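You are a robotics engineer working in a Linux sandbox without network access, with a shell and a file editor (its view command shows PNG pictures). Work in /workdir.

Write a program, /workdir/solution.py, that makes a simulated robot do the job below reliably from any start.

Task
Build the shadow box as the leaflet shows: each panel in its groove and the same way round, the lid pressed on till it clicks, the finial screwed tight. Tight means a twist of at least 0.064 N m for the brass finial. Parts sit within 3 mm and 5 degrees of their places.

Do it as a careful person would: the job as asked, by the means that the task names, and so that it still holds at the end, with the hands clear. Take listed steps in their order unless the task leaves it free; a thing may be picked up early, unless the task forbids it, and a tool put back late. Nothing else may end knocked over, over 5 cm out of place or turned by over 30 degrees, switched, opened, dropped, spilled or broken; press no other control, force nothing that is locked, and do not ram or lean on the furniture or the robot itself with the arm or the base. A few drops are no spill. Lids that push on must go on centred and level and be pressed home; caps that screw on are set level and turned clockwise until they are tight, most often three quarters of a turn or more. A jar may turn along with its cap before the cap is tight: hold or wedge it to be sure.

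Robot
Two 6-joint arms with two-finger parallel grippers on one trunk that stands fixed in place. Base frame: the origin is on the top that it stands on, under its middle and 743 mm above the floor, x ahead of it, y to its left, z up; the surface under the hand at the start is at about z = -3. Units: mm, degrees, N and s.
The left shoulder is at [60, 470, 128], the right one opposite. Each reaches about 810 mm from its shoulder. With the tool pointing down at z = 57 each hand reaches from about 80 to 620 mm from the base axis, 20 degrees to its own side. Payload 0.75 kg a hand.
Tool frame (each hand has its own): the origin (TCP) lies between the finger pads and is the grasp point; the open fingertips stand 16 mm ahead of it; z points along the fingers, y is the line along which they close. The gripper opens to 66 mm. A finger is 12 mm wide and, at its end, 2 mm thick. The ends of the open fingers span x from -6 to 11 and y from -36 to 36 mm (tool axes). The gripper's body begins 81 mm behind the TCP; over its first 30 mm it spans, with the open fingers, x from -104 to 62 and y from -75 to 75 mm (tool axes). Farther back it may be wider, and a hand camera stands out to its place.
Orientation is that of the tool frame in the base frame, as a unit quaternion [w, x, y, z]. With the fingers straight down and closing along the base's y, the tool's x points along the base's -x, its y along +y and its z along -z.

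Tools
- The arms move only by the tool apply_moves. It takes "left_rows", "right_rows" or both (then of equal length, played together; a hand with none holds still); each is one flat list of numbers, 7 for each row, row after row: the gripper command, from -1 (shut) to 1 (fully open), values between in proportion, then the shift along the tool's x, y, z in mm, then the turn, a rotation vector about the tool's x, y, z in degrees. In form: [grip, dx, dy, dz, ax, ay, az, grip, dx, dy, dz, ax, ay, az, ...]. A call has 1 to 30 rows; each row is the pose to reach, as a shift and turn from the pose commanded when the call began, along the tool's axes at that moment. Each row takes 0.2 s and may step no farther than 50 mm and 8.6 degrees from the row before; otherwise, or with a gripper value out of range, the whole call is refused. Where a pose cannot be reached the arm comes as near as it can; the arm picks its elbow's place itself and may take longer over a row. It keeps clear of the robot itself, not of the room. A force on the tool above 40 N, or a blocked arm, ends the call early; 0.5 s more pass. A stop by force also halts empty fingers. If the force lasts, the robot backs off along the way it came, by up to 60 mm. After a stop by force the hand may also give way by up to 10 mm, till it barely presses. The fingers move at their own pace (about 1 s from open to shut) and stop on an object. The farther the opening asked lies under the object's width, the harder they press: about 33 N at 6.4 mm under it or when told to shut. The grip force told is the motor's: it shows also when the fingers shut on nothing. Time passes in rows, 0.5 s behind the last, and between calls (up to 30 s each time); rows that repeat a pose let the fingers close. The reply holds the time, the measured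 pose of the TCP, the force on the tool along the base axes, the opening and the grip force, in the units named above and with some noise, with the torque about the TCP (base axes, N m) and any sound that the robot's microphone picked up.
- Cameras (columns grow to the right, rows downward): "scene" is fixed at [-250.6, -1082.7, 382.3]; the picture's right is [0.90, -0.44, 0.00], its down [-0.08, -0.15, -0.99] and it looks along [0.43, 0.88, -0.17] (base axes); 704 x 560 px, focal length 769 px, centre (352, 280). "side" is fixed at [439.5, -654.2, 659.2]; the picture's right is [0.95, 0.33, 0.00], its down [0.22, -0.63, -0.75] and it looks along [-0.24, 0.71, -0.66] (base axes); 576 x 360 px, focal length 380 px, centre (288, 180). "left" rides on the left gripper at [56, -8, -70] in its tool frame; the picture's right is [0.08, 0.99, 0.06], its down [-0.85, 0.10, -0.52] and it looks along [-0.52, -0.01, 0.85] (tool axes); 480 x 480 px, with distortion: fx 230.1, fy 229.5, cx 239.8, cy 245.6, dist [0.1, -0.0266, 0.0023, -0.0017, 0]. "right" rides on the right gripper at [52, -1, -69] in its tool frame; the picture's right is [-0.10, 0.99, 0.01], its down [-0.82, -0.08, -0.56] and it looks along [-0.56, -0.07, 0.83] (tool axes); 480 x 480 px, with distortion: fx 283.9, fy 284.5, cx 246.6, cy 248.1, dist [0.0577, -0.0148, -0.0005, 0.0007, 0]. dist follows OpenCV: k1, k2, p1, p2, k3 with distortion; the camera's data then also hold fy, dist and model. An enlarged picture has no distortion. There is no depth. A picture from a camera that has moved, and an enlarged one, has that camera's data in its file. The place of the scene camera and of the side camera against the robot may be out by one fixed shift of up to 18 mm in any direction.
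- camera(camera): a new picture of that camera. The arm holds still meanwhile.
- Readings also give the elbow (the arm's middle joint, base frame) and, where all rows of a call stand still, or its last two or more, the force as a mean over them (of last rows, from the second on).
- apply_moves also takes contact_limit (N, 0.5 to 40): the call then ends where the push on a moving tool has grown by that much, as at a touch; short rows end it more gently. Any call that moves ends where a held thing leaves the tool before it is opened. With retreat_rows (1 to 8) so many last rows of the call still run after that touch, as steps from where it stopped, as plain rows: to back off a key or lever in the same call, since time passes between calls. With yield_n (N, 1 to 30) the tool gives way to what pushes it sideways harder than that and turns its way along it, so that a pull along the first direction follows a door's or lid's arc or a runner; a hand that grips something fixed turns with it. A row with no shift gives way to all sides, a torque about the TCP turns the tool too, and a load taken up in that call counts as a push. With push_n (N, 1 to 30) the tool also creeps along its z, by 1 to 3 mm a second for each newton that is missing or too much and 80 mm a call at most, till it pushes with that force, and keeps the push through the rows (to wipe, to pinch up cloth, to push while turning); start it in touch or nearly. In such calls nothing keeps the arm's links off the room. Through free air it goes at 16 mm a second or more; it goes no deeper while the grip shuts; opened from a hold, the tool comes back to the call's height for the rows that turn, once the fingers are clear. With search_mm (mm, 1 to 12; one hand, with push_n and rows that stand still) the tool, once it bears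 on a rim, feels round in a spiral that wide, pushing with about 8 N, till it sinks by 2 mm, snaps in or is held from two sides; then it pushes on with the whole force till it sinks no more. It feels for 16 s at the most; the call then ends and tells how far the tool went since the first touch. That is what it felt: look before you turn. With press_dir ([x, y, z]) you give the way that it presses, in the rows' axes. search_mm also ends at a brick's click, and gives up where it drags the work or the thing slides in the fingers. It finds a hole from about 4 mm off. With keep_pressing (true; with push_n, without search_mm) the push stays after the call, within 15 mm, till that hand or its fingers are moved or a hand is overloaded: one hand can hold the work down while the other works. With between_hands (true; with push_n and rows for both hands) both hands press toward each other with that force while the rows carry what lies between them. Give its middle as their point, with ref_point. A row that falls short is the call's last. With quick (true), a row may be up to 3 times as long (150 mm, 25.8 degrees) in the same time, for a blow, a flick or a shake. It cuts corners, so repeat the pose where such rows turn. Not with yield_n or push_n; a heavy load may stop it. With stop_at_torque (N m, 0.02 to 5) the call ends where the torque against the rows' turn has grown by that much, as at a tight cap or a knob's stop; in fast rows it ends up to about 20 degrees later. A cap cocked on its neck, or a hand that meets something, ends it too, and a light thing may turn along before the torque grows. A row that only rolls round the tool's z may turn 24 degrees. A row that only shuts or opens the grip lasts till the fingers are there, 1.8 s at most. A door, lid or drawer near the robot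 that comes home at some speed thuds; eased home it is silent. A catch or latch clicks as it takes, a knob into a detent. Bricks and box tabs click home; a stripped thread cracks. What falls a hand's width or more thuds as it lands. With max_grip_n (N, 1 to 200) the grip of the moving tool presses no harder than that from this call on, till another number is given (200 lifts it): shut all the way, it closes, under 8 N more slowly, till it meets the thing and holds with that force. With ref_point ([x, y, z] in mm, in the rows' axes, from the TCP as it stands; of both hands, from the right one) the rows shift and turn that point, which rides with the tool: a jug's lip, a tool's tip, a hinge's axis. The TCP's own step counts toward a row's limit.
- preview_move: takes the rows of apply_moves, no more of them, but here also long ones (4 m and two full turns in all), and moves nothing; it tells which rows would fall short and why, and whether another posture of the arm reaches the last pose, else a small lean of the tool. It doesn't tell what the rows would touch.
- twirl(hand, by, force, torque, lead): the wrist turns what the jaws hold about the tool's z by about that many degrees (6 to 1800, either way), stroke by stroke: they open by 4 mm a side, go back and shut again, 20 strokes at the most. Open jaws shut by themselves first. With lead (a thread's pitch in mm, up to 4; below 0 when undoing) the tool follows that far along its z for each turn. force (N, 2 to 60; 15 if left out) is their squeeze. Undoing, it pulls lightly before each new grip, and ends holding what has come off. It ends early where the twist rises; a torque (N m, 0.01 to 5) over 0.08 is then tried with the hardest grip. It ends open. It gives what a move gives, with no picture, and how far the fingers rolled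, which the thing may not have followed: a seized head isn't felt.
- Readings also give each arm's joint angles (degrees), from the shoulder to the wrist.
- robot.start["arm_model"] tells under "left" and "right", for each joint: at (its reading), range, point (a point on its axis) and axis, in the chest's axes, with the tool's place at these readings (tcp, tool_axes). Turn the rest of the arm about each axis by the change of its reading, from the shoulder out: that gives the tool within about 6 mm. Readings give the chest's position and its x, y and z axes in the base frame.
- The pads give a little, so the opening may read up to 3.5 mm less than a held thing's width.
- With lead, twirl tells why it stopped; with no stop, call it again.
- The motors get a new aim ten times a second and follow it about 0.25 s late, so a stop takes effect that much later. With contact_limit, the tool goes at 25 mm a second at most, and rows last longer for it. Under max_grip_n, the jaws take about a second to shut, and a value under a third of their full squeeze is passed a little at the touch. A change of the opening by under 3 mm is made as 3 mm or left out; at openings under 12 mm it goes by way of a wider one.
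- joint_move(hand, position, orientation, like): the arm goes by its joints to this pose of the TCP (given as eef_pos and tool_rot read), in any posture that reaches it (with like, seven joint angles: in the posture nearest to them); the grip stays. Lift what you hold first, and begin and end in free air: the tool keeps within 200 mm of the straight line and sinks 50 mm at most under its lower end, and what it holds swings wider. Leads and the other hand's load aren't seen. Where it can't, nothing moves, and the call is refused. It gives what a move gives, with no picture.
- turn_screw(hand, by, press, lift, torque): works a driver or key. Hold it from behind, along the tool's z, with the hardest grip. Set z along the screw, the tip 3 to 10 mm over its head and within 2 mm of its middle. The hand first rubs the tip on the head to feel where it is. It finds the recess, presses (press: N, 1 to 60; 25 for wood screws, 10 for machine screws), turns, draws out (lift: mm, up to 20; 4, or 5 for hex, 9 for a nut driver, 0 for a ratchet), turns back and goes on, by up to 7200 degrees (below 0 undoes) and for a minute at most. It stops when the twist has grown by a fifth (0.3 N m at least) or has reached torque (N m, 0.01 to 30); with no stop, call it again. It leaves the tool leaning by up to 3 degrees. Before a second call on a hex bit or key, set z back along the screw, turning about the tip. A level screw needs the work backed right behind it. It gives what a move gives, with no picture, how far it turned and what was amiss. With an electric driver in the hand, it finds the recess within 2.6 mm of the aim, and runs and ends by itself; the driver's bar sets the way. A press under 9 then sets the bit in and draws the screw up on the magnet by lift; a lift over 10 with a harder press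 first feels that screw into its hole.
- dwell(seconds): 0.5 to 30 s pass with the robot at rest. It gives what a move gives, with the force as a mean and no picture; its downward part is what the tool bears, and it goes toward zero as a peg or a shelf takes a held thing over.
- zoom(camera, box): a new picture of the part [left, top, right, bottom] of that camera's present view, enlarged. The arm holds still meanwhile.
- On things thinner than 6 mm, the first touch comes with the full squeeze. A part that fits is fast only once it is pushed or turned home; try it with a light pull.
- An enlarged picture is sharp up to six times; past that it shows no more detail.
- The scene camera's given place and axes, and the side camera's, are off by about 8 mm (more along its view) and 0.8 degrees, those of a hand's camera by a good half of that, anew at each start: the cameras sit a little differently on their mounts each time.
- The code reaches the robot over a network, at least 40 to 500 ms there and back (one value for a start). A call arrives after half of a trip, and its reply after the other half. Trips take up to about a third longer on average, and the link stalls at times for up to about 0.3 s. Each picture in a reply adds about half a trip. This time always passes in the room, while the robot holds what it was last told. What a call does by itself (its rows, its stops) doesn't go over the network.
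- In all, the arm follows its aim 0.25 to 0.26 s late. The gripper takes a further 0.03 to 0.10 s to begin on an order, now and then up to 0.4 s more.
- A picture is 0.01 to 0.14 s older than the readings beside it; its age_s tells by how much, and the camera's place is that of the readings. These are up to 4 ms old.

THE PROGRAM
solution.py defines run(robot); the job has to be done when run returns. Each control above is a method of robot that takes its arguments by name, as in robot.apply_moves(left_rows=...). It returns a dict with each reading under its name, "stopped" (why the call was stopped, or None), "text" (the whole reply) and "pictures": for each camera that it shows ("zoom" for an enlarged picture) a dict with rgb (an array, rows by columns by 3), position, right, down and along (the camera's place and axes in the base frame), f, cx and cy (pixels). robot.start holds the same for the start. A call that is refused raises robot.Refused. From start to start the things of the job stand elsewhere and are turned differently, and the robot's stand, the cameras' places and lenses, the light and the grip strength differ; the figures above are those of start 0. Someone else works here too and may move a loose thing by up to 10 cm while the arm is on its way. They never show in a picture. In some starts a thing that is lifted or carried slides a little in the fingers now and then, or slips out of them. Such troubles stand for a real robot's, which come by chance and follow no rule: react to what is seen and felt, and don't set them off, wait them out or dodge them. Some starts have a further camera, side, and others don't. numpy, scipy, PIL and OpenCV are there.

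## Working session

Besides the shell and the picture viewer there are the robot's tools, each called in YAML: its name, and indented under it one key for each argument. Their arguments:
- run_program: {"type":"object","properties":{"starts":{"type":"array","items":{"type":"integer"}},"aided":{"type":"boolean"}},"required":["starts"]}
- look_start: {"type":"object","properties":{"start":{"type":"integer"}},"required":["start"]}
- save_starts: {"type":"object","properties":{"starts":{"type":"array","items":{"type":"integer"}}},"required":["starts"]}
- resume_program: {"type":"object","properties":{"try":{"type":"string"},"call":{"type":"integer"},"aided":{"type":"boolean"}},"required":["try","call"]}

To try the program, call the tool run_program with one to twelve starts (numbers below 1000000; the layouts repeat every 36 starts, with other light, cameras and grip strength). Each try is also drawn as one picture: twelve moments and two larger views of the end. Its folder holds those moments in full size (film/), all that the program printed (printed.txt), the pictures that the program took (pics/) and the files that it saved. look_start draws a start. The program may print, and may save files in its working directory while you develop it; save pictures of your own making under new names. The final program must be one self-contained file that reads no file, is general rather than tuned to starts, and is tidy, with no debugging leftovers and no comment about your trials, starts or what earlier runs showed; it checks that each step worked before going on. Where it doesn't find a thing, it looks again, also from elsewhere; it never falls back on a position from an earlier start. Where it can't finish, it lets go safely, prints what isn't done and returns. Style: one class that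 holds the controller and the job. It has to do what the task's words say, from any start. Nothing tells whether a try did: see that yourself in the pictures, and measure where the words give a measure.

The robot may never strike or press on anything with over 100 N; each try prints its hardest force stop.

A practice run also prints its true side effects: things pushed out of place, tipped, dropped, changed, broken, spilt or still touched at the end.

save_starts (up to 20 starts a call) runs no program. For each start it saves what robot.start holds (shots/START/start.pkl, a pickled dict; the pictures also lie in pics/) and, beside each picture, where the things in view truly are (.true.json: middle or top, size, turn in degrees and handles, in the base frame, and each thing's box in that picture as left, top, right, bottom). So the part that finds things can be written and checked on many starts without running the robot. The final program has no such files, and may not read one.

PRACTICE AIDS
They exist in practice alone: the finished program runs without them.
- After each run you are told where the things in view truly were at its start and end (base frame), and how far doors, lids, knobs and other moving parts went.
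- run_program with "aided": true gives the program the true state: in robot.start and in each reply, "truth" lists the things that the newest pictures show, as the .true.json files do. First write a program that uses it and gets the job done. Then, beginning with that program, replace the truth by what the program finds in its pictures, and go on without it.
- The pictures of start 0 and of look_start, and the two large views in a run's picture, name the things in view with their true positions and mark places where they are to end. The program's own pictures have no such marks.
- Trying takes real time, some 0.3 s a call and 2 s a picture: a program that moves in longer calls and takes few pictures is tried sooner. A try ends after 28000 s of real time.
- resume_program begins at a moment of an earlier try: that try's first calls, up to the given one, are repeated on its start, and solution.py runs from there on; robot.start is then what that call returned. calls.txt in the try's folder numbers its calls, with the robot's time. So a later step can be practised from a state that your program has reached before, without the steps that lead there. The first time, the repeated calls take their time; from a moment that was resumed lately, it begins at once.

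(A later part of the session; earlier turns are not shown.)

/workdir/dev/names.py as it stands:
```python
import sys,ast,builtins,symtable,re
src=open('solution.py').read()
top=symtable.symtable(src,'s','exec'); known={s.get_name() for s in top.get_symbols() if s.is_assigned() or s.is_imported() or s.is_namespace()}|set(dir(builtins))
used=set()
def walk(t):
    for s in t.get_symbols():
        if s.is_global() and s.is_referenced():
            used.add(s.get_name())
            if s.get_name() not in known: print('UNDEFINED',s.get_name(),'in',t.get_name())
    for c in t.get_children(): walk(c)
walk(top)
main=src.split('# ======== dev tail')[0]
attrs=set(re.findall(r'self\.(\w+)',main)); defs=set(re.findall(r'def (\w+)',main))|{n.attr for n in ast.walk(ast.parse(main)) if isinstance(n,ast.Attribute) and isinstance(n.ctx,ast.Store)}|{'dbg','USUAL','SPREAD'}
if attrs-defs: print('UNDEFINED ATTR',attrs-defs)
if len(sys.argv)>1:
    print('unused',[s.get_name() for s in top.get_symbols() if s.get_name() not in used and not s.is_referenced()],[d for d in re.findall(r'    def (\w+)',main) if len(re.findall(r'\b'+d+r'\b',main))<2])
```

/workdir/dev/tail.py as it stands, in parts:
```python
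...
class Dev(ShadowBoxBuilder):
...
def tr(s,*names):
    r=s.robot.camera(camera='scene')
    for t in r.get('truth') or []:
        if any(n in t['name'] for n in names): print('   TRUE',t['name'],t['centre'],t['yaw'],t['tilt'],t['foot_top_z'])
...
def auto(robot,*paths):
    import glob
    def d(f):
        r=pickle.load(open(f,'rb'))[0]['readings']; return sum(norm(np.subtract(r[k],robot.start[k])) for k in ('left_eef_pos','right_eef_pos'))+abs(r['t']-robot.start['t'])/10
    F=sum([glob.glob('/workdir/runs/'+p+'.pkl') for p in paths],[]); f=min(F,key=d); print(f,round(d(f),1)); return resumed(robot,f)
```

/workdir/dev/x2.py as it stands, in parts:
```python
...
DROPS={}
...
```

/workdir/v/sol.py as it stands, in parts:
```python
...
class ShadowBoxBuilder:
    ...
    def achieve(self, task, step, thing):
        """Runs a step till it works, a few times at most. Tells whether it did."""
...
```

```bash
cd /workdir && ls && cat build.sh && cat dev/x2.py && cat dev/tail.py && wc -l src/*.py
```

```text
build.sh
builds
dev
lg
pics
py
runs
sheet.py
shots
solution.py
src
src_043
src_055
src_059
start0
v
#!/bin/bash
# build.sh [clean]: concatenates src into solution.py (with the dev tail unless clean); keeps a copy under the next run number
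cd /workdir; mkdir -p builds; n=$(printf %03d $((10#$(ls runs | tail -1 | cut -c1-3)+1)))
cat src/[a-y]_*.py > builds/$n.py
if [ "$1" = clean ]; then cp builds/$n.py solution.py; else cat builds/$n.py dev/tail.py $1 > solution.py; fi
python -c "import ast;ast.parse(open('solution.py').read())" && echo built $n $(wc -l < builds/$n.py) lines
python dev/names.py

# ======== dev: lets panels fall at random moments
DROPS={}
_send=ShadowBoxBuilder.send
def dropping(s,arm,poses,**o):
    t=s.held(arm)
    if t is None or t.name not in DROPS or arm.opening: return _send(s,arm,poses,**o)
    k=DROPS[t.name]
    if k>=len(poses):
        DROPS[t.name]-=len(poses); return _send(s,arm,poses,**o)
    del DROPS[t.name]
    batch=poses[np.minimum(np.arange(k+2),len(poses)-1)]; 
    if len(batch)>28: _send(s,arm,batch[:-20]); batch=batch[-20:]
    steps=inv(arm.command)@batch; g=np.full(len(batch),-1.); g[-2:]=-.7
    rows=np.c_[g,steps[:,:3,3],Rotation.from_matrix(steps[:,:3,:3]).as_rotvec(degrees=True)]
    s.robot.apply_moves(**{arm.name+'_rows':rows.ravel().tolist()}); arm.command=batch[-1]
    s.readings=s.robot.apply_moves(**{arm.name+'_rows':[-1.,0,0,0,0,0,0]*2}); s.at_rest=False
    q=solve_joints(arm.shoulder,arm.command); arm.aim=2*q-s.order(arm,q); arm.trim=np.eye(4)
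    s.dbg('DROP',t.name,s.middle(t),s.readings[arm.name+'_opening'])
    if s.readings[arm.name+'_opening']>.5: raise RuntimeError('dev: caught again')
    raise RuntimeError('dev drop')
def lay_flat(B,panel):
    "dev: takes a panel and lets it fall flat at a place"
    m0=B.middle(panel); c=B.middle(B.case)
    B.take_panel(panel); arm=B.holder(panel); B.park(B.other(arm))
    g=B.random; n=3000; XY=(m0+(c-m0)*g.random((n,1)))[:,:2]+g.normal(0,70,(n,2))
    poses=rz(g.uniform(0,360,n))@ry(58)@rz(90+180*g.integers(0,2,n))@DOWN@panel.spot.pose
    m=apply(B.placing(panel,poses),panel.middle[None])[:,0]; h=apply(B.placing(panel,poses),panel.skin)[...,2].min(1)
    poses=shift(XY[:,0]-m[:,0],XY[:,1]-m[:,1],B.table+3-h)@poses
    ok=(B.ease(arm,B.tool_for(panel,shift(z=15)@poses))>8)&(B.ease(arm,B.tool_for(panel,shift(z=60)@poses))>8)&(B.room(apply(B.placing(panel,poses),panel.skin)*[1,1,0]+(B.table+5)*UP,[panel]).min(1)>12)
    B.set_down(arm,poses[ok.argmax()]); B.park(arm)
FLAT=['sky panel','clear pane']
_fp=Dev.fit_panel
def fp(s,p):
    if p.name in FLAT:
        FLAT.remove(p.name); lay_flat(s,p); raise RuntimeError('dev drop')
    return _fp(s,p)
Dev.fit_panel=fp; Dev.send=dropping
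def run(robot):
    s=Dev(Rec(robot)); s.log=open('log.txt','w'); s.truth={}
    g=np.random.default_rng(int(abs(sum(robot.start['left_wrist_force'])*1000+robot.start['left_eef_pos'][0]*10)))
    DROPS['lid']=int(g.integers(6,28))
    import builtins; pr=builtins.print; said=set()
    def p(*a,**k):
        if k: return pr(*a,**k)
        if 'dev drop' not in str(a) and str(a) not in said: said.add(str(a)); pr(*a)
    globals()['print']=p
    s.run()


# ======== dev tail
import pickle, time, os, sys, traceback
np.set_printoptions(suppress=True,precision=1,linewidth=220)
cv2.setNumThreads(1)
class Rec:
    def __init__(s,r): s.r=r; s.start=r.start; s.Refused=r.Refused; s.f=open('rec.pkl','wb'); pickle.dump(r.start,s.f); s.n=0; s.last=r.start
    def __getattr__(s,name):
        def f(**kw):
            try: out=getattr(s.r,name)(**kw)
            except s.Refused as e: pickle.dump((name,kw,str(e)),s.f); raise
            s.n+=1; o=dict(out); o['pictures']={k:{**p,'rgb':cv2.imencode('.png',p['rgb'])[1]} for k,p in (out.get('pictures') or {}).items()}
            pickle.dump((name,kw,o),s.f); s.f.flush(); s.last=out; return out
        return f
class Dev(ShadowBoxBuilder):
    nv=0; draw_all=False; out='.'
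    def dbg(s,*a):
        print(f"[{s.robot.n} t{s.readings['t']:.0f}]",*[np.array2string(x.ravel()) if isinstance(x,np.ndarray) else f'{x:.2f}' if isinstance(x,float) else x for x in a],file=s.log,flush=True)
        if a[0]=='mark': s.save()
    def save(s):
        pickle.dump(({k:v for k,v in s.__dict__.items() if k not in('robot','log','survey','lastfit','out')},None,s.robot.start),open(f'{s.out}/state{s.robot.n}.pkl','wb'))
    def make_view(s,arm,p):
        v=super().make_view(arm,p); v.rgb=p['rgb']; s.nv+=1; v.id=s.robot.n
        for t in s.robot.last.get('truth') or []: s.truth[t['name']]=t
        return v
    def fit(s,*a,**k):
        s.lastfit=super().fit(*a,**k); return s.lastfit
    def overlay(s,v,t,pose,tag=''):
        im=v.rgb[:,:,::-1].copy(); P=s.placing(t,pose); c=visible_edges(v,t.solids,P,s.screens(v,t),6)
        for p,bd in zip(project(v,apply(P,c.points))[0],c.border): cv2.circle(im,tuple((p*8).astype(int).tolist()),7,(255,0,255) if bd else (255,0,0),-1,cv2.LINE_AA,3)
        cv2.imwrite(f'{s.out}/o{v.id:03d}_{t.name.split()[0]}{tag}.jpg',im)
    def see(s,v,t):
        before=s.expectation(v.arm,v.read,t.spot)[0]; ok=super().see(v,t); f=s.lastfit
        s.dbg('  see' if ok else '  MISS',v.id,v.arm.name[0],t.name,f.share,f.count,twist(s.expectation(v.arm,v.read,t.spot)[0],before)*[1,1,1,57,57,57],*(['misfit',s.sightings[-1].misfit] if ok else []))
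        if s.draw_all or not ok: s.overlay(v,t,f.pose,'' if ok else '_x')
        if f.share>.5:
            u=np.random.default_rng(1).integers(0,480,(3000,2)); d,p,_=cast(v,u*1.,[(t.solids,s.placing(t,f.pose))]); k=(p>=0)&(d<cast(v,u*1.,s.screens(v,t))[0])
            pickle.dump((t.name,v.id,f.share,p[k][:40],v.features[u[k,1],u[k,0]][:40]),open(s.out+'/col.pkl','ab'))
        if t.spot.holder and 'pane' in t.name:
            X,Z=np.meshgrid(np.arange(-75,75,.25),np.arange(5,-105,-.25)); u=project(v,apply(s.placing(t,f.pose),np.stack([X,0*X,Z],-1)))[0]
            cv2.imwrite(f'{s.out}/r{v.id:03d}_{t.name.split()[0]}.jpg',cv2.remap(v.rgb[:,:,::-1],u.astype(np.float32),None,cv2.INTER_CUBIC))
        return ok
    def miss(s,*a):
        m=super().miss(*a); s.trims.append(m); return m
    trims=[]
    def approach(s,*a,**k):
        s.trims=[]; r=super().approach(*a,**k); s.dbg('  approach',*s.trims); return r
    def hover(s,*a,**k):
        s.trims=[]; r=super().hover(*a,**k); s.dbg('  hover',*s.trims); return r
    def call(s,control,*arm,**kw):
        try: super().call(control,*arm,**kw)
        finally:
            x=[l for l in s.readings.get('text','').split('\n') if l and not l.startswith(('t:','head','left_','right_','chest','left joints','right joints','stops so'))]
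            if x: s.dbg('  TEXT',x)
    def grip(s,arm,o):
        r=super().grip(arm,o)
        if o==0: s.dbg('  grip',r)
        return r
    def locate_panel(s,p,V):
        ok=super().locate_panel(p,V); t=s.truth.get(p.name,{})
        s.dbg('located',*([s.middle(p),lean(s.where(p))] if ok else [ok]),'true',t.get('centre'),t.get('tilt')); return ok
def traced(name):
    f=getattr(ShadowBoxBuilder,name)
    def g(s,*a,**k):
        s.dbg('>',name,*[x.name for x in a if hasattr(x,'name')],'cpu',int(time.process_time()),'scale',f'{s.scale:.4f}')
        if name in ('place_case','fit_panel','fit_lid','fit_finial','recover'): s.save()
        try: return f(s,*a,**k)
        except RuntimeError as e: s.dbg('FAIL',name,str(e)); raise
    setattr(Dev,name,g)
for n in 'calibrate find_parts check_lid check_finial clear_hands find find_panels find_again pick place_case fit_panel fit_lid fit_finial stand_finial screw_finial recover drag hoist examine hand_over take_panel'.split():
    if hasattr(ShadowBoxBuilder,n): traced(n)
def run(robot):
    B=Dev(Rec(robot)); B.log=open('log.txt','w'); B.truth={}
    try: B.run()
    except RuntimeError as e: print('ERR',e)
    finally: B.dbg('END cpu',int(time.process_time()))
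def resumed(robot,path):
    D,_,st=pickle.load(open(path,'rb')); R=Rec(robot); R.start=st; B=Dev(R); B.__dict__.update(D); B.log=open('log.txt','w'); B.at_rest=False
    if path.split('runs/')[1][:3]<'060':
        for a in B.arms: e=B.unknowns[a.errors]; e[8:11]=e[8:11]@a.mount[:3,:3]; e[11:]=e[11:]@a.mount[:3,:3]
        B.adjust()
    for a in B.arms: a.home=shift(252,288*a.side,332)@DOWN
    R.n=int(path.split('state')[-1][:-4]); return B
def tr(s,*names):
    r=s.robot.camera(camera='scene')
    for t in r.get('truth') or []:
        if any(n in t['name'] for n in names): print('   TRUE',t['name'],t['centre'],t['yaw'],t['tilt'],t['foot_top_z'])
def st(s,arm,tag):
    print(tag,s.robot.n,'tip',apply(s.posture(arm).tool,(4.4,0,15)),'F',s.readings[arm.name+'_wrist_force'],'open',s.readings[arm.name+'_opening'])
def auto(robot,*paths):
    import glob
    def d(f):
        r=pickle.load(open(f,'rb'))[0]['readings']; return sum(norm(np.subtract(r[k],robot.start[k])) for k in ('left_eef_pos','right_eef_pos'))+abs(r['t']-robot.start['t'])/10
    F=sum([glob.glob('/workdir/runs/'+p+'.pkl') for p in paths],[]); f=min(F,key=d); print(f,round(d(f),1)); return resumed(robot,f)
   160 src/a_geometry.py
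   159 src/b_shapes.py
   167 src/c_vision.py
   369 src/d_estimate.py
   290 src/e_motion.py
   363 src/f_job.py
   340 src/g_fallen.py
   237 src/h_top.py
    68 src/i_run.py
  2153 total
```

```bash
cd /workdir && cat src/h_top.py src/i_run.py
```

```text
    # ------------------------------------------------------------------------------------ the lid

    def take_lid(self):
        """Lifts the lid by the middle of its gable."""
        lid = self.lid
        arm = self.nearest_arm(self.middle(lid))
        tilt, flip = grid((0, -12, 12, -24, 24), (0, 180))
        grasps = shift(z=27 * self.scale) @ ry(tilt) @ rz(flip) @ DOWN @ shift(-2, 0, -8)
        tools = self.where(lid) @ grasps
        gaps = np.min([self.ease(arm, poses, [lid]) for poses in (tools, tools @ shift(z=-80), shift(z=60) @ tools)], 0)
        cost = 3 * np.maximum(12 - gaps, 0) + np.abs(tilt) + np.abs(solve_joints(arm.shoulder, tools)[:, 5]) / 60
        self.pick(arm, lid, grasps[self.varied(cost).argmin()], 12, 34, 60)

    def fit_lid(self):
        """Sets the lid over the case's rim and presses harder and harder till it clicks."""
        case, lid = self.case, self.lid
        if not self.holder(lid):
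            self.take_lid()
        arm = self.holder(lid)
        watcher = self.other(arm)
        seats = self.on(case, z=CASE_TOP) @ rz([0, 180])
        flip = rz(180 * np.abs(solve_joints(arm.shoulder, self.tool_for(lid, seats))[:, 5]).argmin())

        def over(height):
            return self.tool_for(lid, self.on(case, z=LID_SEAT + height) @ flip)

        self.travel(arm, over(27))
        self.renew(case, lid)
        for yaw in -35, 35:
            self.measure(self.watch(watcher, 115, yaw, 22, 250, 125), lid, case)
        self.hover(arm, over(11), 35, (0.6, 0.6, 1.5, 0.25))
        self.clicks = 0
        self.slide(arm, over(-1), pace=3)
        for force in 8, 16, 23, 29, 34:
            self.bear_down(arm, force)
            self.dbg('pressed', self.lid_gap(), np.array(self.readings[arm.name + '_wrist_force']))
            if self.clicks:
                break
            if self.lid_gap() > 5:
                raise RuntimeError('the lid did not go over the rim')
        else:
            raise RuntimeError('the lid does not click')
        lid.seat = 0, 0, LID_SEAT

    def lid_gap(self):
        """How far the lid's highest corner is over its seat."""
        corners = apply(self.placing(self.lid), box(both(CASE_OUTER), both(CASE_DEPTH), [0]))
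        return corners[:, 2].max() - self.on(self.case, z=LID_SEAT)[2, 3]

    def check_lid(self):
        """Lets go of the lid, and looks whether it is down all round."""
        arm = self.closest_hand(self.lid)
        if self.held(arm):
            self.relax(arm)
            self.let_go(arm, 30)
        self.renew(self.case, self.lid)
        self.measure(self.watch(self.other(arm), 100, 35 * arm.side, 22, 250, 125), self.lid, self.case)
        self.dbg('seat', self.lid_gap())
        if self.lid_gap() > 3:
            raise RuntimeError('the lid is not down all round')

    # ------------------------------------------------------------------------------------ the finial

    def stand_finial(self):
        """Takes the lying finial with the hand leaning toward its point, and sets it down leaning the other way.

        Where the hand has no room for that, the finial is only laid down where it has, if need be held by its ends.
        """
        finial = self.finial
        arm = self.nearest_arm(self.middle(finial))
        self.park(self.other(arm))
        pose = self.where(finial)
        self.suppose(finial, shift(*pose[:3, 3]) @ rz(heading(pose @ ry(-90))) @ ry(lean(pose)), 1, 1)

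        def holds(slant, roll, sideways=0):
            return rz(sideways) @ ry(-slant) @ rz(roll) @ DOWN @ shift(-4, 0, -8.5)

        def cramped(tools):
            lacks = [weight * (need - self.ease(arm, poses, [finial])) for poses, need, weight in (
                (tools, 0, 3), (tools @ shift(z=-25), 13, 1), (tools @ shift(z=-80), 18, 1), (shift(z=45) @ tools, 18, 1))]
            return 20 * np.maximum(np.max(lacks + [lean(tools @ DOWN) - 38], 0), 0)

        def plan(width, along, slants, rolls):
            self.grip(arm, width + 13)
            slant, roll, sideways, back = grid(slants, rolls, (0, -10, 10, -20, 20), (0, 2.5))
            grasps = shift(z=along * self.scale) @ holds(slant, roll, sideways) @ shift(z=-back)
            tools = self.where(finial) @ grasps
            cost = self.varied(np.maximum(slant, 50) + np.abs(sideways) + 5 * along + 15 * back + cramped(tools)
                               + lean(tools @ DOWN) / 10)
            self.dbg('plan', cost.min(), *[a[cost.argmin()] for a in (slant, roll, sideways, back, cramped(tools))])
            return cost.min(), width, slant[cost.argmin()], grasps[cost.argmin()]

        _, width, slant, grasp = min(plan(2 * FINIAL_RADIUS, 0, np.arange(30, 121, 6), (0, 180)),
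                                     plan(FINIAL_POINT + FINIAL_FOOT, (FINIAL_POINT - FINIAL_FOOT) / 2, 90, (90, 270)))
        self.grip(arm, width + 13)
        if self.ease(arm, self.where(finial)[None] @ grasp, [finial]) < -3:
            raise RuntimeError('there is no hold on the finial')
        tilt = slant - 35 if slant < 62 else 90
        height = self.scale * (FINIAL_FOOT * np.cos(np.radians(tilt)) + FINIAL_RADIUS * abs(np.sin(np.radians(tilt))))
        x, y, yaw = grid(np.arange(100, 451, 25), arm.side * np.arange(130, 481, 25), np.arange(0, 360, 30))
        places = shift(x, y, self.table + height) @ rz(yaw)
        tools = places @ ry(tilt) @ grasp
        cost = (cramped(tools) + cramped(places @ (holds(0, 0) if tilt < 90 else ry(90) @ holds(54, 0)))
                + np.maximum(70 - self.room(places[:, :3, 3], [finial]), 0)
                + np.abs(norm(places[:, :2, 3] - arm.shoulder[:2], axis=1) - 320) / 10
                + np.abs(solve_joints(arm.shoulder, tools)[:, 3]) / 10)
        self.dbg('place', places[cost.argmin()][:3, 3], cost.min())
        self.pick(arm, finial, grasp, width, width + 13, 45)
        self.set_down(arm, places[cost.argmin()] @ ry(tilt))
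        self.find(finial)

    def take_finial(self):
        """Stands the finial up, and lifts it from above by its barrel."""
        finial = self.finial
        for _ in range(4):
            if lean(self.where(finial)) > 15:
                self.stand_finial()
        if lean(self.where(finial)) > 15:
            raise RuntimeError('the finial does not stand')
        arm = self.nearest_arm(self.middle(finial))
        self.suppose(finial, shift(*self.where(finial)[:3, 3]), 1, 0.1)
        grasps = rz(np.arange(0, 360, 20)) @ DOWN @ shift(z=-10)
        tools = self.where(finial) @ grasps
        cost = np.abs(solve_joints(arm.shoulder, tools)[:, 5]) / 60 + sum(
            np.maximum(20 - self.ease(arm, tools @ shift(z=-back), [finial]), 0) for back in (0, 20, 80))
        self.pick(arm, finial, grasps[self.varied(cost).argmin()], 2 * FINIAL_RADIUS, 34, 45)

    def over_stud(self, arm, height):
        """The upright tool at a height over the gable, rolled back as far as a stroke begins."""
        tool = shift(z=height) @ shift(*self.on(self.lid, z=GABLE_TOP)[:3, 3]) @ DOWN
        return tool @ rz(-STROKE - solve_joints(arm.shoulder, tool)[5])

    def fit_finial(self):
        """Sets the finial on the stud. While it only comes to rest on top of it, it is lifted and aimed anew."""
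        lid, finial = self.lid, self.finial
        if not self.holder(finial):
            self.take_finial()
        arm = self.holder(finial)
        watcher = self.other(arm)

        def over(height):
            return self.over_stud(arm, height) @ shift(*-apply(finial.spot.pose, (0, 0, -FINIAL_FOOT * self.scale)))

        self.travel(arm, over(25))
        for _ in range(4):
            self.renew(finial, lid)
            for yaw in -35, 35:
                self.measure(self.watch(watcher, CASE_TOP + 45, yaw * arm.side, 20, 220, 70), lid, finial)
            self.hover(arm, over(10), 18, (0.5, 0.5, 1.5, 9))
            self.dbg('mark', self.finial_foot())
            self.slide(arm, over(3), pace=2)
            self.bear_down(arm, 6)
            self.dbg('low', self.finial_foot())
            self.renew(finial, lid)
            self.measure(self.snap(watcher, self.on(lid, z=45)[:3, 3], 60), lid, finial)
            self.dbg('mark', self.finial_foot())
            if (np.abs(self.finial_foot()) < (3, 3, (STUD_TOP - GABLE_TOP) * self.scale)).all():
                finial.seat = 0, 0, LID_SEAT + GABLE_TOP + FINIAL_FOOT
                return
            self.relax(arm)
            self.withdraw(arm, 18 * UP)
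        raise RuntimeError('the finial did not go onto the stud')

    def finial_foot(self):
        """Where the finial's foot is, from the foot of the stud."""
        return (inv(self.on(self.lid, z=GABLE_TOP)) @ self.on(self.finial, z=-FINIAL_FOOT))[:3, 3]

    def stroke(self, arm):
        """Turns the finial as far as the wrist goes, and tells whether it resisted before that.

        The hand presses the box onto the table meanwhile, so that it can't turn along.
        """
        while arm.aim[5] < STROKE - 10:
            self.bear_down(arm, 9)
            try:
                self.twists.append(self.roll(arm, min(107, STROKE - arm.aim[5]), stop_at_torque=1.5 * TIGHT))
            except RuntimeError as stop:
                if 'torque' in str(stop):
                    return True
                raise
            self.dbg('rolled', self.twists[-1], np.array(self.readings[arm.name + '_wrist_force']), self.posture(arm).tool[:3, 3])
            if self.twists[-1] > np.median(self.twists) + TIGHT:
                return True
        return False

    def tighten(self, arm):
        """Turns on in small steps while the finial resists. Tells whether it stopped hard or held the twist throughout."""
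        self.bear_down(arm, 9)
        extra = []
        while len(extra) < 4 or len(extra) < 15 and 0.6 * TIGHT < np.mean(extra[-3:]) < 2.8 * TIGHT:
            extra.append(self.roll(arm, 2.5) - np.median(self.twists))
        self.dbg('snug', np.array([0, 0] + extra) * 100, np.array(self.readings[arm.name + '_wrist_force']))
        return np.mean(extra[-3:]) > 2.8 * TIGHT or len(extra) > 10 and np.median(extra) > 1.2 * TIGHT

    def regrip_finial(self, arm, beside):
        """Centres the open fingers on the stud and shuts them. With beside, they begin on either side of the gable."""
        lid = self.lid
        roll = beside * ((heading(inv(self.where(lid)) @ self.over_stud(arm, 0)) - 18) % 180)
        self.roll(arm, roll - STROKE - arm.aim[5], 24)
        self.renew(lid)
        self.measure(self.snap(self.other(arm), self.on(lid, z=30)[:3, 3], 100), lid)
        self.hover(arm, self.over_stud(arm, 23) @ rz(roll) @ shift(-1), 10, (0.6, 0.8, 1.5, 9))
        if self.grip(arm, 0) < 13:
            raise RuntimeError('the finial is not between the fingers')

    def screw_finial(self):
        """Turns the finial stroke by stroke till it resists, then tightens it with a new grip that can't catch the gable."""
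        lid = self.lid
        arm, resisted = self.closest_hand(lid), False
        if not self.held(arm):
            self.grip(arm, 34)
            self.travel(arm, self.over_stud(arm, 70))
            self.renew(lid)
            for yaw in both(35 * arm.side):
                self.measure(self.watch(self.other(arm), CASE_TOP + 45, yaw, 20, 220, 100), lid)
        for _ in range(16):
            if not self.held(arm):
                self.regrip_finial(arm, resisted)
            tight = resisted and self.tighten(arm)
            resisted = tight or self.stroke(arm)
            self.relax(arm)
            self.let_go(arm, 34, 55 if tight else 10)
            if tight:
                return self.check_finial()
        raise RuntimeError('the finial does not get tight')

    def check_finial(self):
        """Looks whether the finial is down on the gable."""
        lid, finial = self.lid, self.finial
        watcher = self.other(self.closest_hand(lid))
        self.renew(lid)
        self.suppose(finial, self.on(lid, z=GABLE_TOP + FINIAL_FOOT), 2, 2)
        self.measure(self.watch(watcher, CASE_TOP + 45, -35 * watcher.side, 20, 220, 70), lid, finial)
        self.dbg('seat', self.finial_foot())
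        if self.finial_foot()[2] > 1 + self.attempt / 4:
            raise RuntimeError('the finial is not down on the gable')

    # ------------------------------------------------------------------------------------ all of it

    def clear_hands(self, keep=()):
        """Takes both hands out of the work and parks them. They put down what they hold, but for the things to keep."""
        for arm in self.arms:
            thing, opening = self.held(arm), self.readings[arm.name + '_opening']
            if arm.at_work:
                self.relax(arm)
            if arm.opening == 0 and (not thing or thing.seat or opening < EMPTY):
                self.let_go(arm, min(opening + NARROW, 66), 0)
            for _ in range(6):
                if arm.at_work and self.clearance(arm, self.posture(arm).q)[0] < 15:
                    self.withdraw(arm, 25 * (UP if self.held(arm) else -self.aimed(arm)[:3, 2]))
        for arm in sorted(self.arms, key=lambda a: bool(self.held(a))):
            thing = self.held(arm)
            if thing and not any(thing is other for other in keep):
                self.set_down(arm, self.bed_for(thing) if thing.name in PANELS else thing.taken.pose)
            self.park(arm)

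    def recover(self, thing):
        """After a failure, clears the hands and finds the case and the thing at hand again."""
        self.clear_hands([*self.panels, self.lid])
        if not thing:
            return
        for part in self.things:
            if part.seat:
                part.spot = None
        if self.case.spot:
            self.renew(self.case)
        arm = self.nearest_arm(self.random.normal(size=2))
        if not (self.case.spot and self.see(self.look_at(arm, self.case, (0, 0.8 * arm.side, 1), 20), self.case)):
            self.find(self.case)
        if thing is self.case or thing.seat or self.holder(thing):
            pass
        elif thing.name in PANELS:
            self.find_again(thing)
        else:
            self.find(thing)
        for arm in self.arms:
            self.park(arm)

    def achieve(self, task, step, thing):
        """Runs a step till it works, a few times at most. Tells whether it did."""
        for self.attempt in range(10):
            try:
                if self.attempt:
                    self.recover(thing)
                step()
                return True
            except (RuntimeError, np.linalg.LinAlgError, self.robot.Refused) as trouble:
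                print(f'{task}: {trouble}')
        return False

    def run(self):
        steps = [('find the case', self.calibrate, None), ('find the parts', self.find_parts, None),
                 ('bring the case within reach', self.place_case, self.case),
                 *[(f'fit the {panel.name}', partial(self.fit_panel, panel), panel) for panel in self.panels],
                 ('press the lid on', self.fit_lid, self.lid), ('check the lid', self.check_lid, self.lid),
                 ('set the finial on', self.fit_finial, self.finial),
                 ('screw the finial tight', self.screw_finial, self.finial)]
        while steps and self.achieve(*steps[0]):
            steps.pop(0)
        self.achieve('clear the hands', self.clear_hands, None)
        print('Not done: ' + ', '.join(step[0] for step in steps) if steps else 'The shadow box is built.')


def run(robot):
    ShadowBoxBuilder(robot).run()
```

```bash
cd /workdir && cat src/f_job.py
```

```text
    # ------------------------------------------------------------------------------------ finding things

    def calibrate(self):
        """Surveys the table, finds the case and the leaflet, and calibrates both arms on the case."""
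        self.forget()
        self.case.least = max(0.72 - 0.05 * self.attempt, 0.58)  # no doubtful fit may get into the calibration
        for arm in self.arms:
            out = self.posture(arm).tool[:2, 3] - arm.shoulder[:2]
            x, y = arm.shoulder[:2] + out * max(0.85, 265 / norm(out))
            self.slide(arm, shift(x, y, 305) @ DOWN, arm.home, pace=40)
            self.grip(arm, NARROW)
        self.survey = []
        for arm in self.arms:
            views = []
            for x, y, yaw, pitch in (230, 260, 90, 16), (230, 230, 90, 0), (230, 140, 90, -15), (255, 190, 25, -22):
                self.travel(arm, shift(x, y * arm.side, 330) @ rz(-yaw * arm.side) @ ry(pitch) @ DOWN)
                views.append(self.snap(arm))
            if arm.tone is None:
                arm.tone = commonest_colour(np.vstack([v.features[:180:4, ::4].reshape(-1, 3) for v in views[:3]]))
                views = [self.balance(view) for view in views]
            self.survey += views
            self.park(arm)
        self.find(self.case, self.survey)
        self.find(self.leaflet, self.survey)
        self.walls = [wall(self.where(self.leaflet) @ shift(y=200) @ rz(yaw)) for yaw in both(6)]
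        # Which way the case faces shows only from its broad sides.
        for arm, across in zip(self.arms, sorted(np.outer(both(0.8), self.where(self.case)[:3, 1]), key=lambda a: -a[1])):
            self.survey.append(self.look_at(arm, self.case, UP + across, 50))
            self.park(arm)
        self.unsee(self.case)
        self.find(self.case, self.survey)
        for arm in self.arms:
            seen = 0
            for slack, x, y in (50, 0, 0.3), (25, 0.6, 0.6), (10, -0.6, 0.6), (0, 0, 1.4), (0, 0, 0), (0, -0.3, 0.8):
                seen += self.see(self.look_at(arm, self.case, (x, y * arm.side, 1), slack, fresh=True), self.case)
            self.park(arm)
            if seen < 4:
                raise RuntimeError('the case was not seen well enough')
        self.case.least = 0.58
        self.unsee(self.leaflet)
        self.find(self.leaflet, self.survey, search=False)

    def find_parts(self):
        for thing in self.lid, *self.boards:
            self.find(thing, self.survey)
        self.find_panels()
        self.unexplored = []
        self.find(self.finial, self.survey)

    def find(self, thing, views=(), search=True):
        """Finds a thing in some views, or else by looking round the table from more and more places.

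        Without search, a thing that the views don't show is taken to be where it was.
        """
        lying = np.concatenate([rz(np.arange(0, 360, 30)) @ ry(tilt) for tilt in (90, 60)] + [[np.eye(4)]])
        attitudes, xs, ys = {
            'case': (rz(np.arange(0, 360, 15)), (80, 480), (-220, 220)),
            'leaflet': (rz(np.arange(-114, -65, 8)), (260, 620), (-280, 280)),
            'left board': (rz(np.arange(0, 180, 10)), (0, 550), (80, 500)),
            'right board': (rz(np.arange(0, 180, 10)), (0, 550), (-500, -80)),
            'lid': (shift(z=12) @ rz(np.arange(0, 180, 12)), (-60, 550), (-520, 520)),
            'finial': (np.concatenate([shift(z=z) @ lying for z in (8, 23)]), (-100, 560), (-560, 580)),
        }.get(thing.name, (None, (-60, 600), (-540, 560)))

        def allowed(x, y):
            return xs[0] < x < xs[1] and ys[0] < y < ys[1]

        def views_round(point, count, tilt, distance, radius=1e3):
            arm = self.nearest_arm(point)
            self.park(self.other(arm))
            self.grip(arm, NARROW)
            return [self.look(arm, point, toward, distance, radius, self.boards)
                    for toward in (rz(np.arange(count) * 360 / count + 50 * self.attempt) @ ry(tilt))[:, :3, 2]]

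        def located_in(pictures):
            return self.locate(thing, pictures, self.candidates(thing, pictures, attitudes, allowed))

        def found_in(pictures):
            if thing.name in PANELS:
                return any(self.locate_panel(thing, views_round(pose[:3, 3], 3, 32, 270, 125))
                           for pose in self.tumbled(thing, pictures)[:2] if allowed(*pose[:2, 3]))
            if thing is self.finial:
                return any(located_in(views_round(glint, 2, 22, 200, 45))
                           for glint in [point for point in self.glints(pictures) if allowed(*point[:2])][:2])
            return located_in(pictures)

        before = thing.spot
        self.lose(thing)
        if views and found_in(views):
            return
        if not search:
            thing.spot = before
            return
        places = np.c_[tuple(grid(*[np.linspace(a + 110, b - 110, 2 + (b - a) // 400) for a, b in (xs, ys)], [0]))]
        places = places[self.room(places + 400 * UP, self.things) > 0]
        places = sorted(places, key=lambda place: norm(place - (thing.last + [(np.mean(xs), np.mean(ys), 0)])[0]))
        if not any(found_in(views_round(place, 3, 18, 370)) for place in thing.last + places):
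            raise RuntimeError(f'the {thing.name} is not to be found')

    def glints(self, views):
        """Places near the table where small patches of brass show, the clearest first."""
        found = []
        for view in map(self.placed, views):
            brass = likeness(view.features, BRASS)
            patch = cv2.GaussianBlur(brass, (0, 0), 3) - 1.5 * cv2.GaussianBlur(brass, (0, 0), 14)
            pixels = np.argwhere((patch == ndimage.maximum_filter(patch, 25)) & (patch > 0.12))[:, ::-1]
            eye, lines = view.pose[:3, 3], sight_lines(view, pixels)
            points = eye + lines * (self.table + 15 - eye[2]) / np.minimum(lines[:, 2:], -1e-3)
            printed = cast(view, pixels, [(self.leaflet.rough, self.placing(self.leaflet))])[1] >= 0
            found += zip(patch[tuple(pixels[~printed].T[::-1])], points[~printed])
        places = []
        for _, point in sorted(found, key=lambda entry: -entry[0]):
            if all(norm(point - place) > 40 for place in places):
                places.append(point)
        return places

    def find_boards(self):
        """Looks at each board from four sides, and gives the views that face its panels."""
        facing = []
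        for arm, board in zip(self.arms, self.boards):
            self.park(self.other(arm))
            sides = self.where(board) @ rz(np.arange(0, 360, 90) + 12 * (self.attempt % 3)) @ rx(22)
            views = [self.look(arm, self.on(board, z=45)[:3, 3], side, 330, 160, self.things) for side in sides[:, :3, 2]]
            self.find(board, views, search=False)
            facing.append(sorted(views, key=lambda view: abs((inv(self.where(board)) @ view.pose)[1, 3]))[2:])
        return facing

    def find_panels(self):
        views = self.find_boards()
        self.sort_panels(views)
        for panel in self.panels:
            if not any([self.see(view, panel) for view in views[panel.slot[0] is self.boards[1]]]) and self.attempt < 2:
                raise RuntimeError(f'the {panel.name} does not show in a slot')

    def find_again(self, panel):
        """Finds a panel wherever it has got to. Those that wait in their slots go with the boards."""
        self.lose(panel)
        panel.slot, views = None, self.find_boards()
        for waiting in self.panels:
            if waiting.slot:
                board, y, yaw = waiting.slot
                turned = (inv(self.where(waiting)) @ self.where(board) @ rz(yaw))[0, 0] < 0
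                self.suppose_in_slot(waiting, (board, -y, yaw + 180) if turned else waiting.slot)
                for view in views[board is self.boards[1]]:
                    self.see(view, waiting)
        self.find(panel)

    # ------------------------------------------------------------------------------------ handling

    def varied(self, costs):
        """Costs with some chance in them after a failure, so that the same choice isn't made again and again."""
        return costs + self.random.uniform(0, 6 * self.attempt, costs.shape)

    def reach_for(self, arm, thing, grasp, opening):
        """Puts the open fingers round a thing, after a last look at it. grasp is the tool's pose in the thing's frame."""
        self.travel(arm, self.where(thing) @ grasp @ shift(z=-80))
        self.grip(arm, max(opening, 50))
        holder = self.holder(thing)
        self.suppose(thing, self.where(thing), *((3, 2) if holder else ((2.5, 2.5, 1), (0.7, 0.7, 2))), holder)
        if not self.see(self.snap(arm, self.middle(thing), thing.radius + 25), thing):
            raise RuntimeError(f'the {thing.name} is no longer where it was')
        self.grip(arm, opening)
        self.approach(arm, self.where(thing) @ grasp @ shift(z=[-30, -18, -8, 0]), 10)

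    def seize(self, arm, thing, grasp, width):
        """Shuts the fingers on a thing where it is width thick, which centres it between them."""
        if not max(width * self.scale - 3.6, EMPTY) < self.grip(arm, 0) < width * self.scale + 2:
            raise RuntimeError(f'the {thing.name} is not between the fingers')
        tool = self.posture(arm).tool
        pose = tool @ nudge(inv(grasp), twist(inv(tool) @ self.where(thing), inv(grasp)) * [1, 0, 1, 0, 1, 0])
        self.suppose(thing, pose, (2, 0.5, 2), (0.4, 2, 0.4), arm)

    def pick(self, arm, thing, grasp, width, opening, rise):
        self.park(self.other(arm))
        self.reach_for(arm, thing, grasp, opening)
        thing.taken = Record(pose=self.where(thing), opening=opening, rise=rise)
        self.seize(arm, thing, grasp, width)
        self.withdraw(arm, rise * UP)

    def set_down(self, arm, place):
        thing = self.held(arm)
        self.travel(arm, self.tool_for(thing, shift(z=thing.taken.rise) @ place))
        self.approach(arm, self.tool_for(thing, shift(z=[22, 14]) @ place))
        self.slide(arm, self.tool_for(thing, shift(z=-0.5) @ place), pace=4)
        self.let_go(arm, thing.taken.opening)

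    def withdraw(self, arm, step):
        """Takes the tool along a straight step, as far as the joints go."""
        tools = shift(*np.outer(step, np.linspace(0, 1, 12))) @ self.aimed(arm)
        reached = np.cumprod(within_limits(solve_joints(arm.shoulder, tools @ arm.trim), LEEWAY)).sum()
        if reached:
            self.slide(arm, tools[reached - 1], pace=10 if self.held(arm) else 15)

    def tool_for(self, thing, pose):
        """Where the tool has to be for the thing that it holds to have a pose."""
        return pose @ inv(thing.spot.pose)

    def let_go(self, arm, opening, back=55):
        """Opens the fingers and draws the hand back along them."""
        thing = self.held(arm)
        if thing:
            self.suppose(thing, self.where(thing), 5, 4)
        self.grip(arm, opening)
        self.withdraw(arm, -back * self.aimed(arm)[:3, 2])

    # ------------------------------------------------------------------------------------ the case

    def place_case(self):
        """Stands the case where both hands reach over it and each camera can face the panels."""
        case = self.case
        x, y, skew, flip = grid(np.arange(150, 301, 10), np.arange(-60, 61, 10), (0, -15, 15, -30, 30), (0, 180))
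        places = np.concatenate([[self.where(case)], shift(x, y, self.table) @ rz(skew + flip)])
        gaps = self.room(apply(self.placing(case, places), case.skin), [case]).min(1)
        elbow = np.min([solve_joints(self.nearest_arm(self.middle(panel)).shoulder,
                                     places @ shift(0, panel.groove * self.scale, 242 * self.scale) @ DOWN)[:, 2]
                        for panel in self.panels], 0)
        cost = (np.abs((heading(places) + 90) % 180 - 90) ** 2 / 100 + norm(places[:, :2, 3] - (205, 0), axis=1) / 10
                + np.maximum(45 - gaps, 0) / 3 + 100 * (gaps < 12) + np.maximum(45 - elbow, 0) ** 2 / 15)
        if cost[0] < cost.min() + 6:
            return
        best = np.argsort(cost)[:60]
        along, tilt, flip = grid((0, -18, 18), (0, -15, 15, -28, 28), (0, 180))
        grasps = shift(along, 33.5 * self.scale, CASE_TOP * self.scale - 6) @ ry(tilt) @ rz(flip) @ DOWN @ shift(-4)
        plans = []
        for arm in self.arms:
            self.park(arm)
        for arm in self.arms:
            tools = places[np.r_[0, best], None] @ grasps
            fine = np.all([self.ease(arm, poses, [case]) > 10
                           for poses in (tools, tools @ shift(z=-80), shift(z=70) @ tools)], 0)
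            roll = solve_joints(arm.shoulder, tools)[..., 5]
            total = (cost[best, None] + np.abs(along) / 4 + np.abs(tilt) / 8 + np.abs(roll[1:] - roll[0]) / 60
                     + 1e3 * ~(fine[0] & fine[1:]))
            place, grasp = np.unravel_index(total.argmin(), total.shape)
            plans.append((total.min(), arm, places[best[place]], grasps[grasp]))
        total, arm, place, grasp = min(plans, key=lambda plan: plan[0])
        if total > 1e3:
            raise RuntimeError('no hand can bring the case near')
        self.pick(arm, case, grasp, 4, 26, 30)
        self.set_down(arm, place)
        if not self.see(self.look_at(arm, case, (0, 0.4 * arm.side, 1), 20), case):
            raise RuntimeError('the case is not where it was put')

    # ------------------------------------------------------------------------------------ the panels

    def watch(self, watcher, height, yaw, rise=28, distance=290, radius=150):
        """A view of the case, round a point at some height, from the watcher's side of it."""
        across = self.where(self.case)[:3, 1]
        across = rz(yaw)[:3, :3] @ across * np.sign(across[1]) * watcher.side
        self.grip(watcher, NARROW)
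        return self.look(watcher, self.on(self.case, z=height)[:3, 3], across + UP * np.tan(np.radians(rise)), distance,
                         radius, [self.case] + [thing for thing in self.things if thing.seat or self.holder(thing)])

    def renew(self, *things):
        """Allows for things having been nudged or having slid in the fingers, the more so after a failure."""
        for thing in things:
            holder = self.holder(thing)
            mm, degrees = np.array([(2, 0.3, 2), (0.2, 2, 0.2)] if holder else (2, 1)) * min(1 + self.attempt, 3)
            self.suppose(thing, self.where(thing), mm, degrees, holder)

    def measure(self, view, *things):
        for thing in things:
            if not self.see(view, thing):
                raise RuntimeError(f'the {thing.name} is not where it should be')

    def fit_panel(self, panel):
        seat = 0, panel.groove, CASE_FLOOR + PANEL_HEIGHT
        off = apply(inv(self.placing(self.case)), self.middle(panel)) - seat - panel.middle
        if not self.holder(panel) and norm(off / (4, 4, 9)) < 1:
            panel.seat = seat
        if not panel.seat:
            self.insert_panel(panel)
        self.check_panel(panel)

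    def hold_by_top(self, panel):
        """Gets a panel into a hand that can put it in, and gives that arm."""
        if not self.holder(panel):
            self.take_panel(panel)
        for count in range(4):
            if self.attempt or count:
                self.examine(panel)
            if self.unfitness(self.holder(panel), panel, inv(panel.spot.pose)) < 1:
                return self.holder(panel)
            self.hand_over(panel)
        raise RuntimeError(f'no hand gets a good hold on the {panel.name}')

    def insert_panel(self, panel):
        case, groove, arm = self.case, panel.groove, self.hold_by_top(panel)
        watcher = self.other(arm)

        def entry(*how):
            return self.tool_for(panel, self.entry(panel, *how))

        def corners():
            """The panel's lower corners, from the groove's mouth."""
            return apply(inv(self.on(case, 0, groove, CASE_TOP)) @ self.placing(panel), lower_corners)

        lower_corners = box(both(PANEL_HALF), [0], [-PANEL_HEIGHT])
        self.travel(arm, entry(17))
        self.renew(case, panel)
        view = self.watch(watcher, 155, -25)
        self.dbg('facing', self.fit(view, panel, rz(180)).support, self.fit(view, panel).support)
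        if len(panel.solids) > 1 and self.fit(view, panel, rz(180)).support > self.fit(view, panel).support:
            self.suppose(panel, self.where(panel) @ rz(180), (2, 0.5, 2), (0.4, 2, 0.4), arm)
            self.measure(view, panel, case)
            self.park(watcher)
            self.travel(arm, entry(17))
        else:
            self.measure(view, panel, case)
        self.measure(self.watch(watcher, 155, 25), panel, case)

        # The low corner goes in first and is led against the wall, which leaves all the play to the other one.
        self.hover(arm, entry(5), 105, (0.6, 1, 2, 0.3))
        self.slide(arm, entry(-4), pace=3)
        self.dbg('in', corners())
        trim = arm.trim
        gap = CASE_INNER * self.scale - corners()[1, 0]
        self.trim(arm, np.r_[(0.9 + 0.6 * gap) * self.where(case)[:3, 0] @ entry(0)[:3, :3], 0], 105)
        self.slide(arm, entry(-5), entry(-19), pace=2)
        self.dbg('down', corners())
        self.renew(case, panel)
        self.measure(self.snap(watcher, self.on(case, z=120)[:3, 3], 135), panel, case)
        self.dbg('seen', corners())
        if corners()[:, 2].max() > -1.3 or np.abs(corners()[:, 1]).max() > 4:
            raise RuntimeError(f'the {panel.name} did not enter its groove')
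        panel.seat = 0, groove, CASE_FLOOR + PANEL_HEIGHT
        arm.trim = trim
        self.approach(arm, [entry(-22, 1, 2.5)] + [entry(-depth, 0.75, 0) for depth in (30, 50, 70)], 60)
        self.dbg('deep', corners())
        self.slide(arm, entry(-82 if groove == GROOVES[0] else -87, 0.75, 0), pace=5)
        self.dbg('end', corners())
        self.let_go(arm, NARROW)

    def check_panel(self, panel):
        """Looks whether a panel has slid home. If that doesn't show, the fingertips push it down and feel for it."""
        case = self.case
        arm = self.closest_hand(case)
        self.suppose(panel, self.on(case, *panel.seat), (1, 1, 3), 0.5)
        self.renew(case)
        view = self.watch(self.other(arm), 90, 0, 50)
        self.measure(view, case)
        seat = self.on(case, *panel.seat)
        home = self.see(view, panel) and norm(twist(seat, self.where(panel))[:3]) < 2.5
        self.dbg('seat', twist(self.where(panel), seat)[:3])
        if not home:
            self.grip(arm, 0)
            tools = seat @ rz([90, -90]) @ DOWN @ shift(-4, 0, -15)
            tool = tools[np.abs(solve_joints(arm.shoulder, tools)[:, 5]).argmin()]
            self.park(self.other(arm))
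            self.travel(arm, shift(z=100) @ tool)
            self.approach(arm, shift(z=[60, 30, 15, 0]) @ tool, 15)
            self.bear_down(arm, 7)
            proud = self.miss(arm, tool, 15)[2]
            self.dbg('felt', proud)
            self.relax(arm)
            self.withdraw(arm, 55 * UP)
            if abs(proud) > 3.5:
                raise RuntimeError(f'the {panel.name} is not down in its groove')
        panel.spot, panel.rough = None, [panel.hull]

    def closest_hand(self, thing):
        return min(self.arms, key=lambda arm: norm(self.posture(arm).tool[:2, 3] - self.middle(thing)[:2]))
```

```bash
cd /workdir && cat dev/x.py; ls runs | tail -15; ls runs/061_start245 | grep state
```

```text
def run(robot):
    B=auto(robot,'056_start233/state198'); B.attempt=1; p=[p for p in B.panels if not p.seat][0]
    try: B.hoist(p)
    except RuntimeError as e: print('ERR',e)
    B.save()
059_start244
059_start245
059_start246
059_start247
060_start233
061_start238
061_start245
061_start248
061_start249
061_start250
061_start251
061_start252
061_start253
061_start254
061_start255
state131.pkl
state153.pkl
state193.pkl
state235.pkl
state277.pkl
state318.pkl
state359.pkl
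state401.pkl
state441.pkl
state494.pkl
state523.pkl
state588.pkl
state592.pkl
```

```bash
cd /workdir && python - <<'E'
s=open('dev/x2.py').read()
head=s[:s.index('def lay_flat')]
open('dev/x.py','w').write(head+'''
Dev.send=dropping
def run(robot):
    B=auto(robot,'061_start*/state4??','061_start254/state516','061_start255/state719')
    g=np.random.default_rng(int(B.readings['t']*10)); DROPS['lid']=k=int(g.integers(8,30)); print('k',k)
    _f=Dev.find
    def f(s,t,*a,**kw):
        if t.name=='lid': tr(s,'lid')
        return _f(s,t,*a,**kw)
    Dev.find=f
    print(B.achieve('lid',B.fit_lid,B.lid) and B.achieve('chk',B.check_lid,B.lid))
''')
E
./build.sh dev/x.py
```

```text
built 062 2153 lines
```

resume_program:
  try: "061_start245"
  call: 401
  aided: true

```text
start 245: the program ran to its end; ended at 1091 s after 46 calls; force stops 0; side effects: none; picture: runs/062_start245/film.png
truly, at the start (base frame, mm): grooved case middle [295.0, 73.0, 55.0], turned 159.0 degrees; sky panel middle [231.0, -285.0, 52.0], turned 57.0 degrees; hills panel middle [344.0, 252.0, 52.0], turned -105.0 degrees; village panel middle [264.0, 274.0, 52.0], turned 75.0 degrees; forest panel middle [188.0, -257.0, 52.0], turned -123.0 degrees; stag panel middle [304.0, 263.0, 52.0], turned -105.0 degrees; clear pane middle [145.0, -229.0, 52.0], turned -123.0 degrees; gabled lid middle [406.0, 235.0, 40.0], turned -105.0 degrees; brass finial middle [202.0, 299.0, 6.0], turned -162.0 degrees; panel board middle [349.0, 250.0, 5.0], turned 75.0 degrees; slotted board middle [210.0, -271.0, 5.0], turned 57.0 degrees; shadow box leaflet middle [543.0, -92.0, 129.0], turned -106.0 degrees
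truly, at the end (base frame, mm): grooved case middle [163.0, -13.0, 55.0], turned -179.0 degrees; sky panel middle [164.0, -42.0, 62.0], turned -178.0 degrees; hills panel middle [163.0, -30.0, 62.0], turned -179.0 degrees; village panel middle [163.0, -19.0, 62.0], turned -179.0 degrees; forest panel middle [163.0, -7.0, 62.0], turned -179.0 degrees; stag panel middle [163.0, 4.0, 62.0], turned -179.0 degrees; clear pane middle [163.0, 15.0, 62.0], turned 1.0 degrees; gabled lid middle [163.0, -13.0, 135.0], turned 1.0 degrees; brass finial middle [202.0, 299.0, 6.0], turned -162.0 degrees; slotted board middle [209.0, -272.0, 5.0], turned 57.0 degrees; shadow box leaflet middle [543.0, -92.0, 129.0], turned -106.0 degrees; panel board middle [348.0, 251.0, 5.0], turned 75.0 degrees
/workdir/runs/061_start245/state401.pkl 0.4
k 16
lid: dev: caught again
True
```

```bash
cd /workdir && sed -i 's/g\[-2:\]=-.7/g[-2:]=-.3/' dev/x.py && ./build.sh dev/x.py
```

```text
built 063 2153 lines
```

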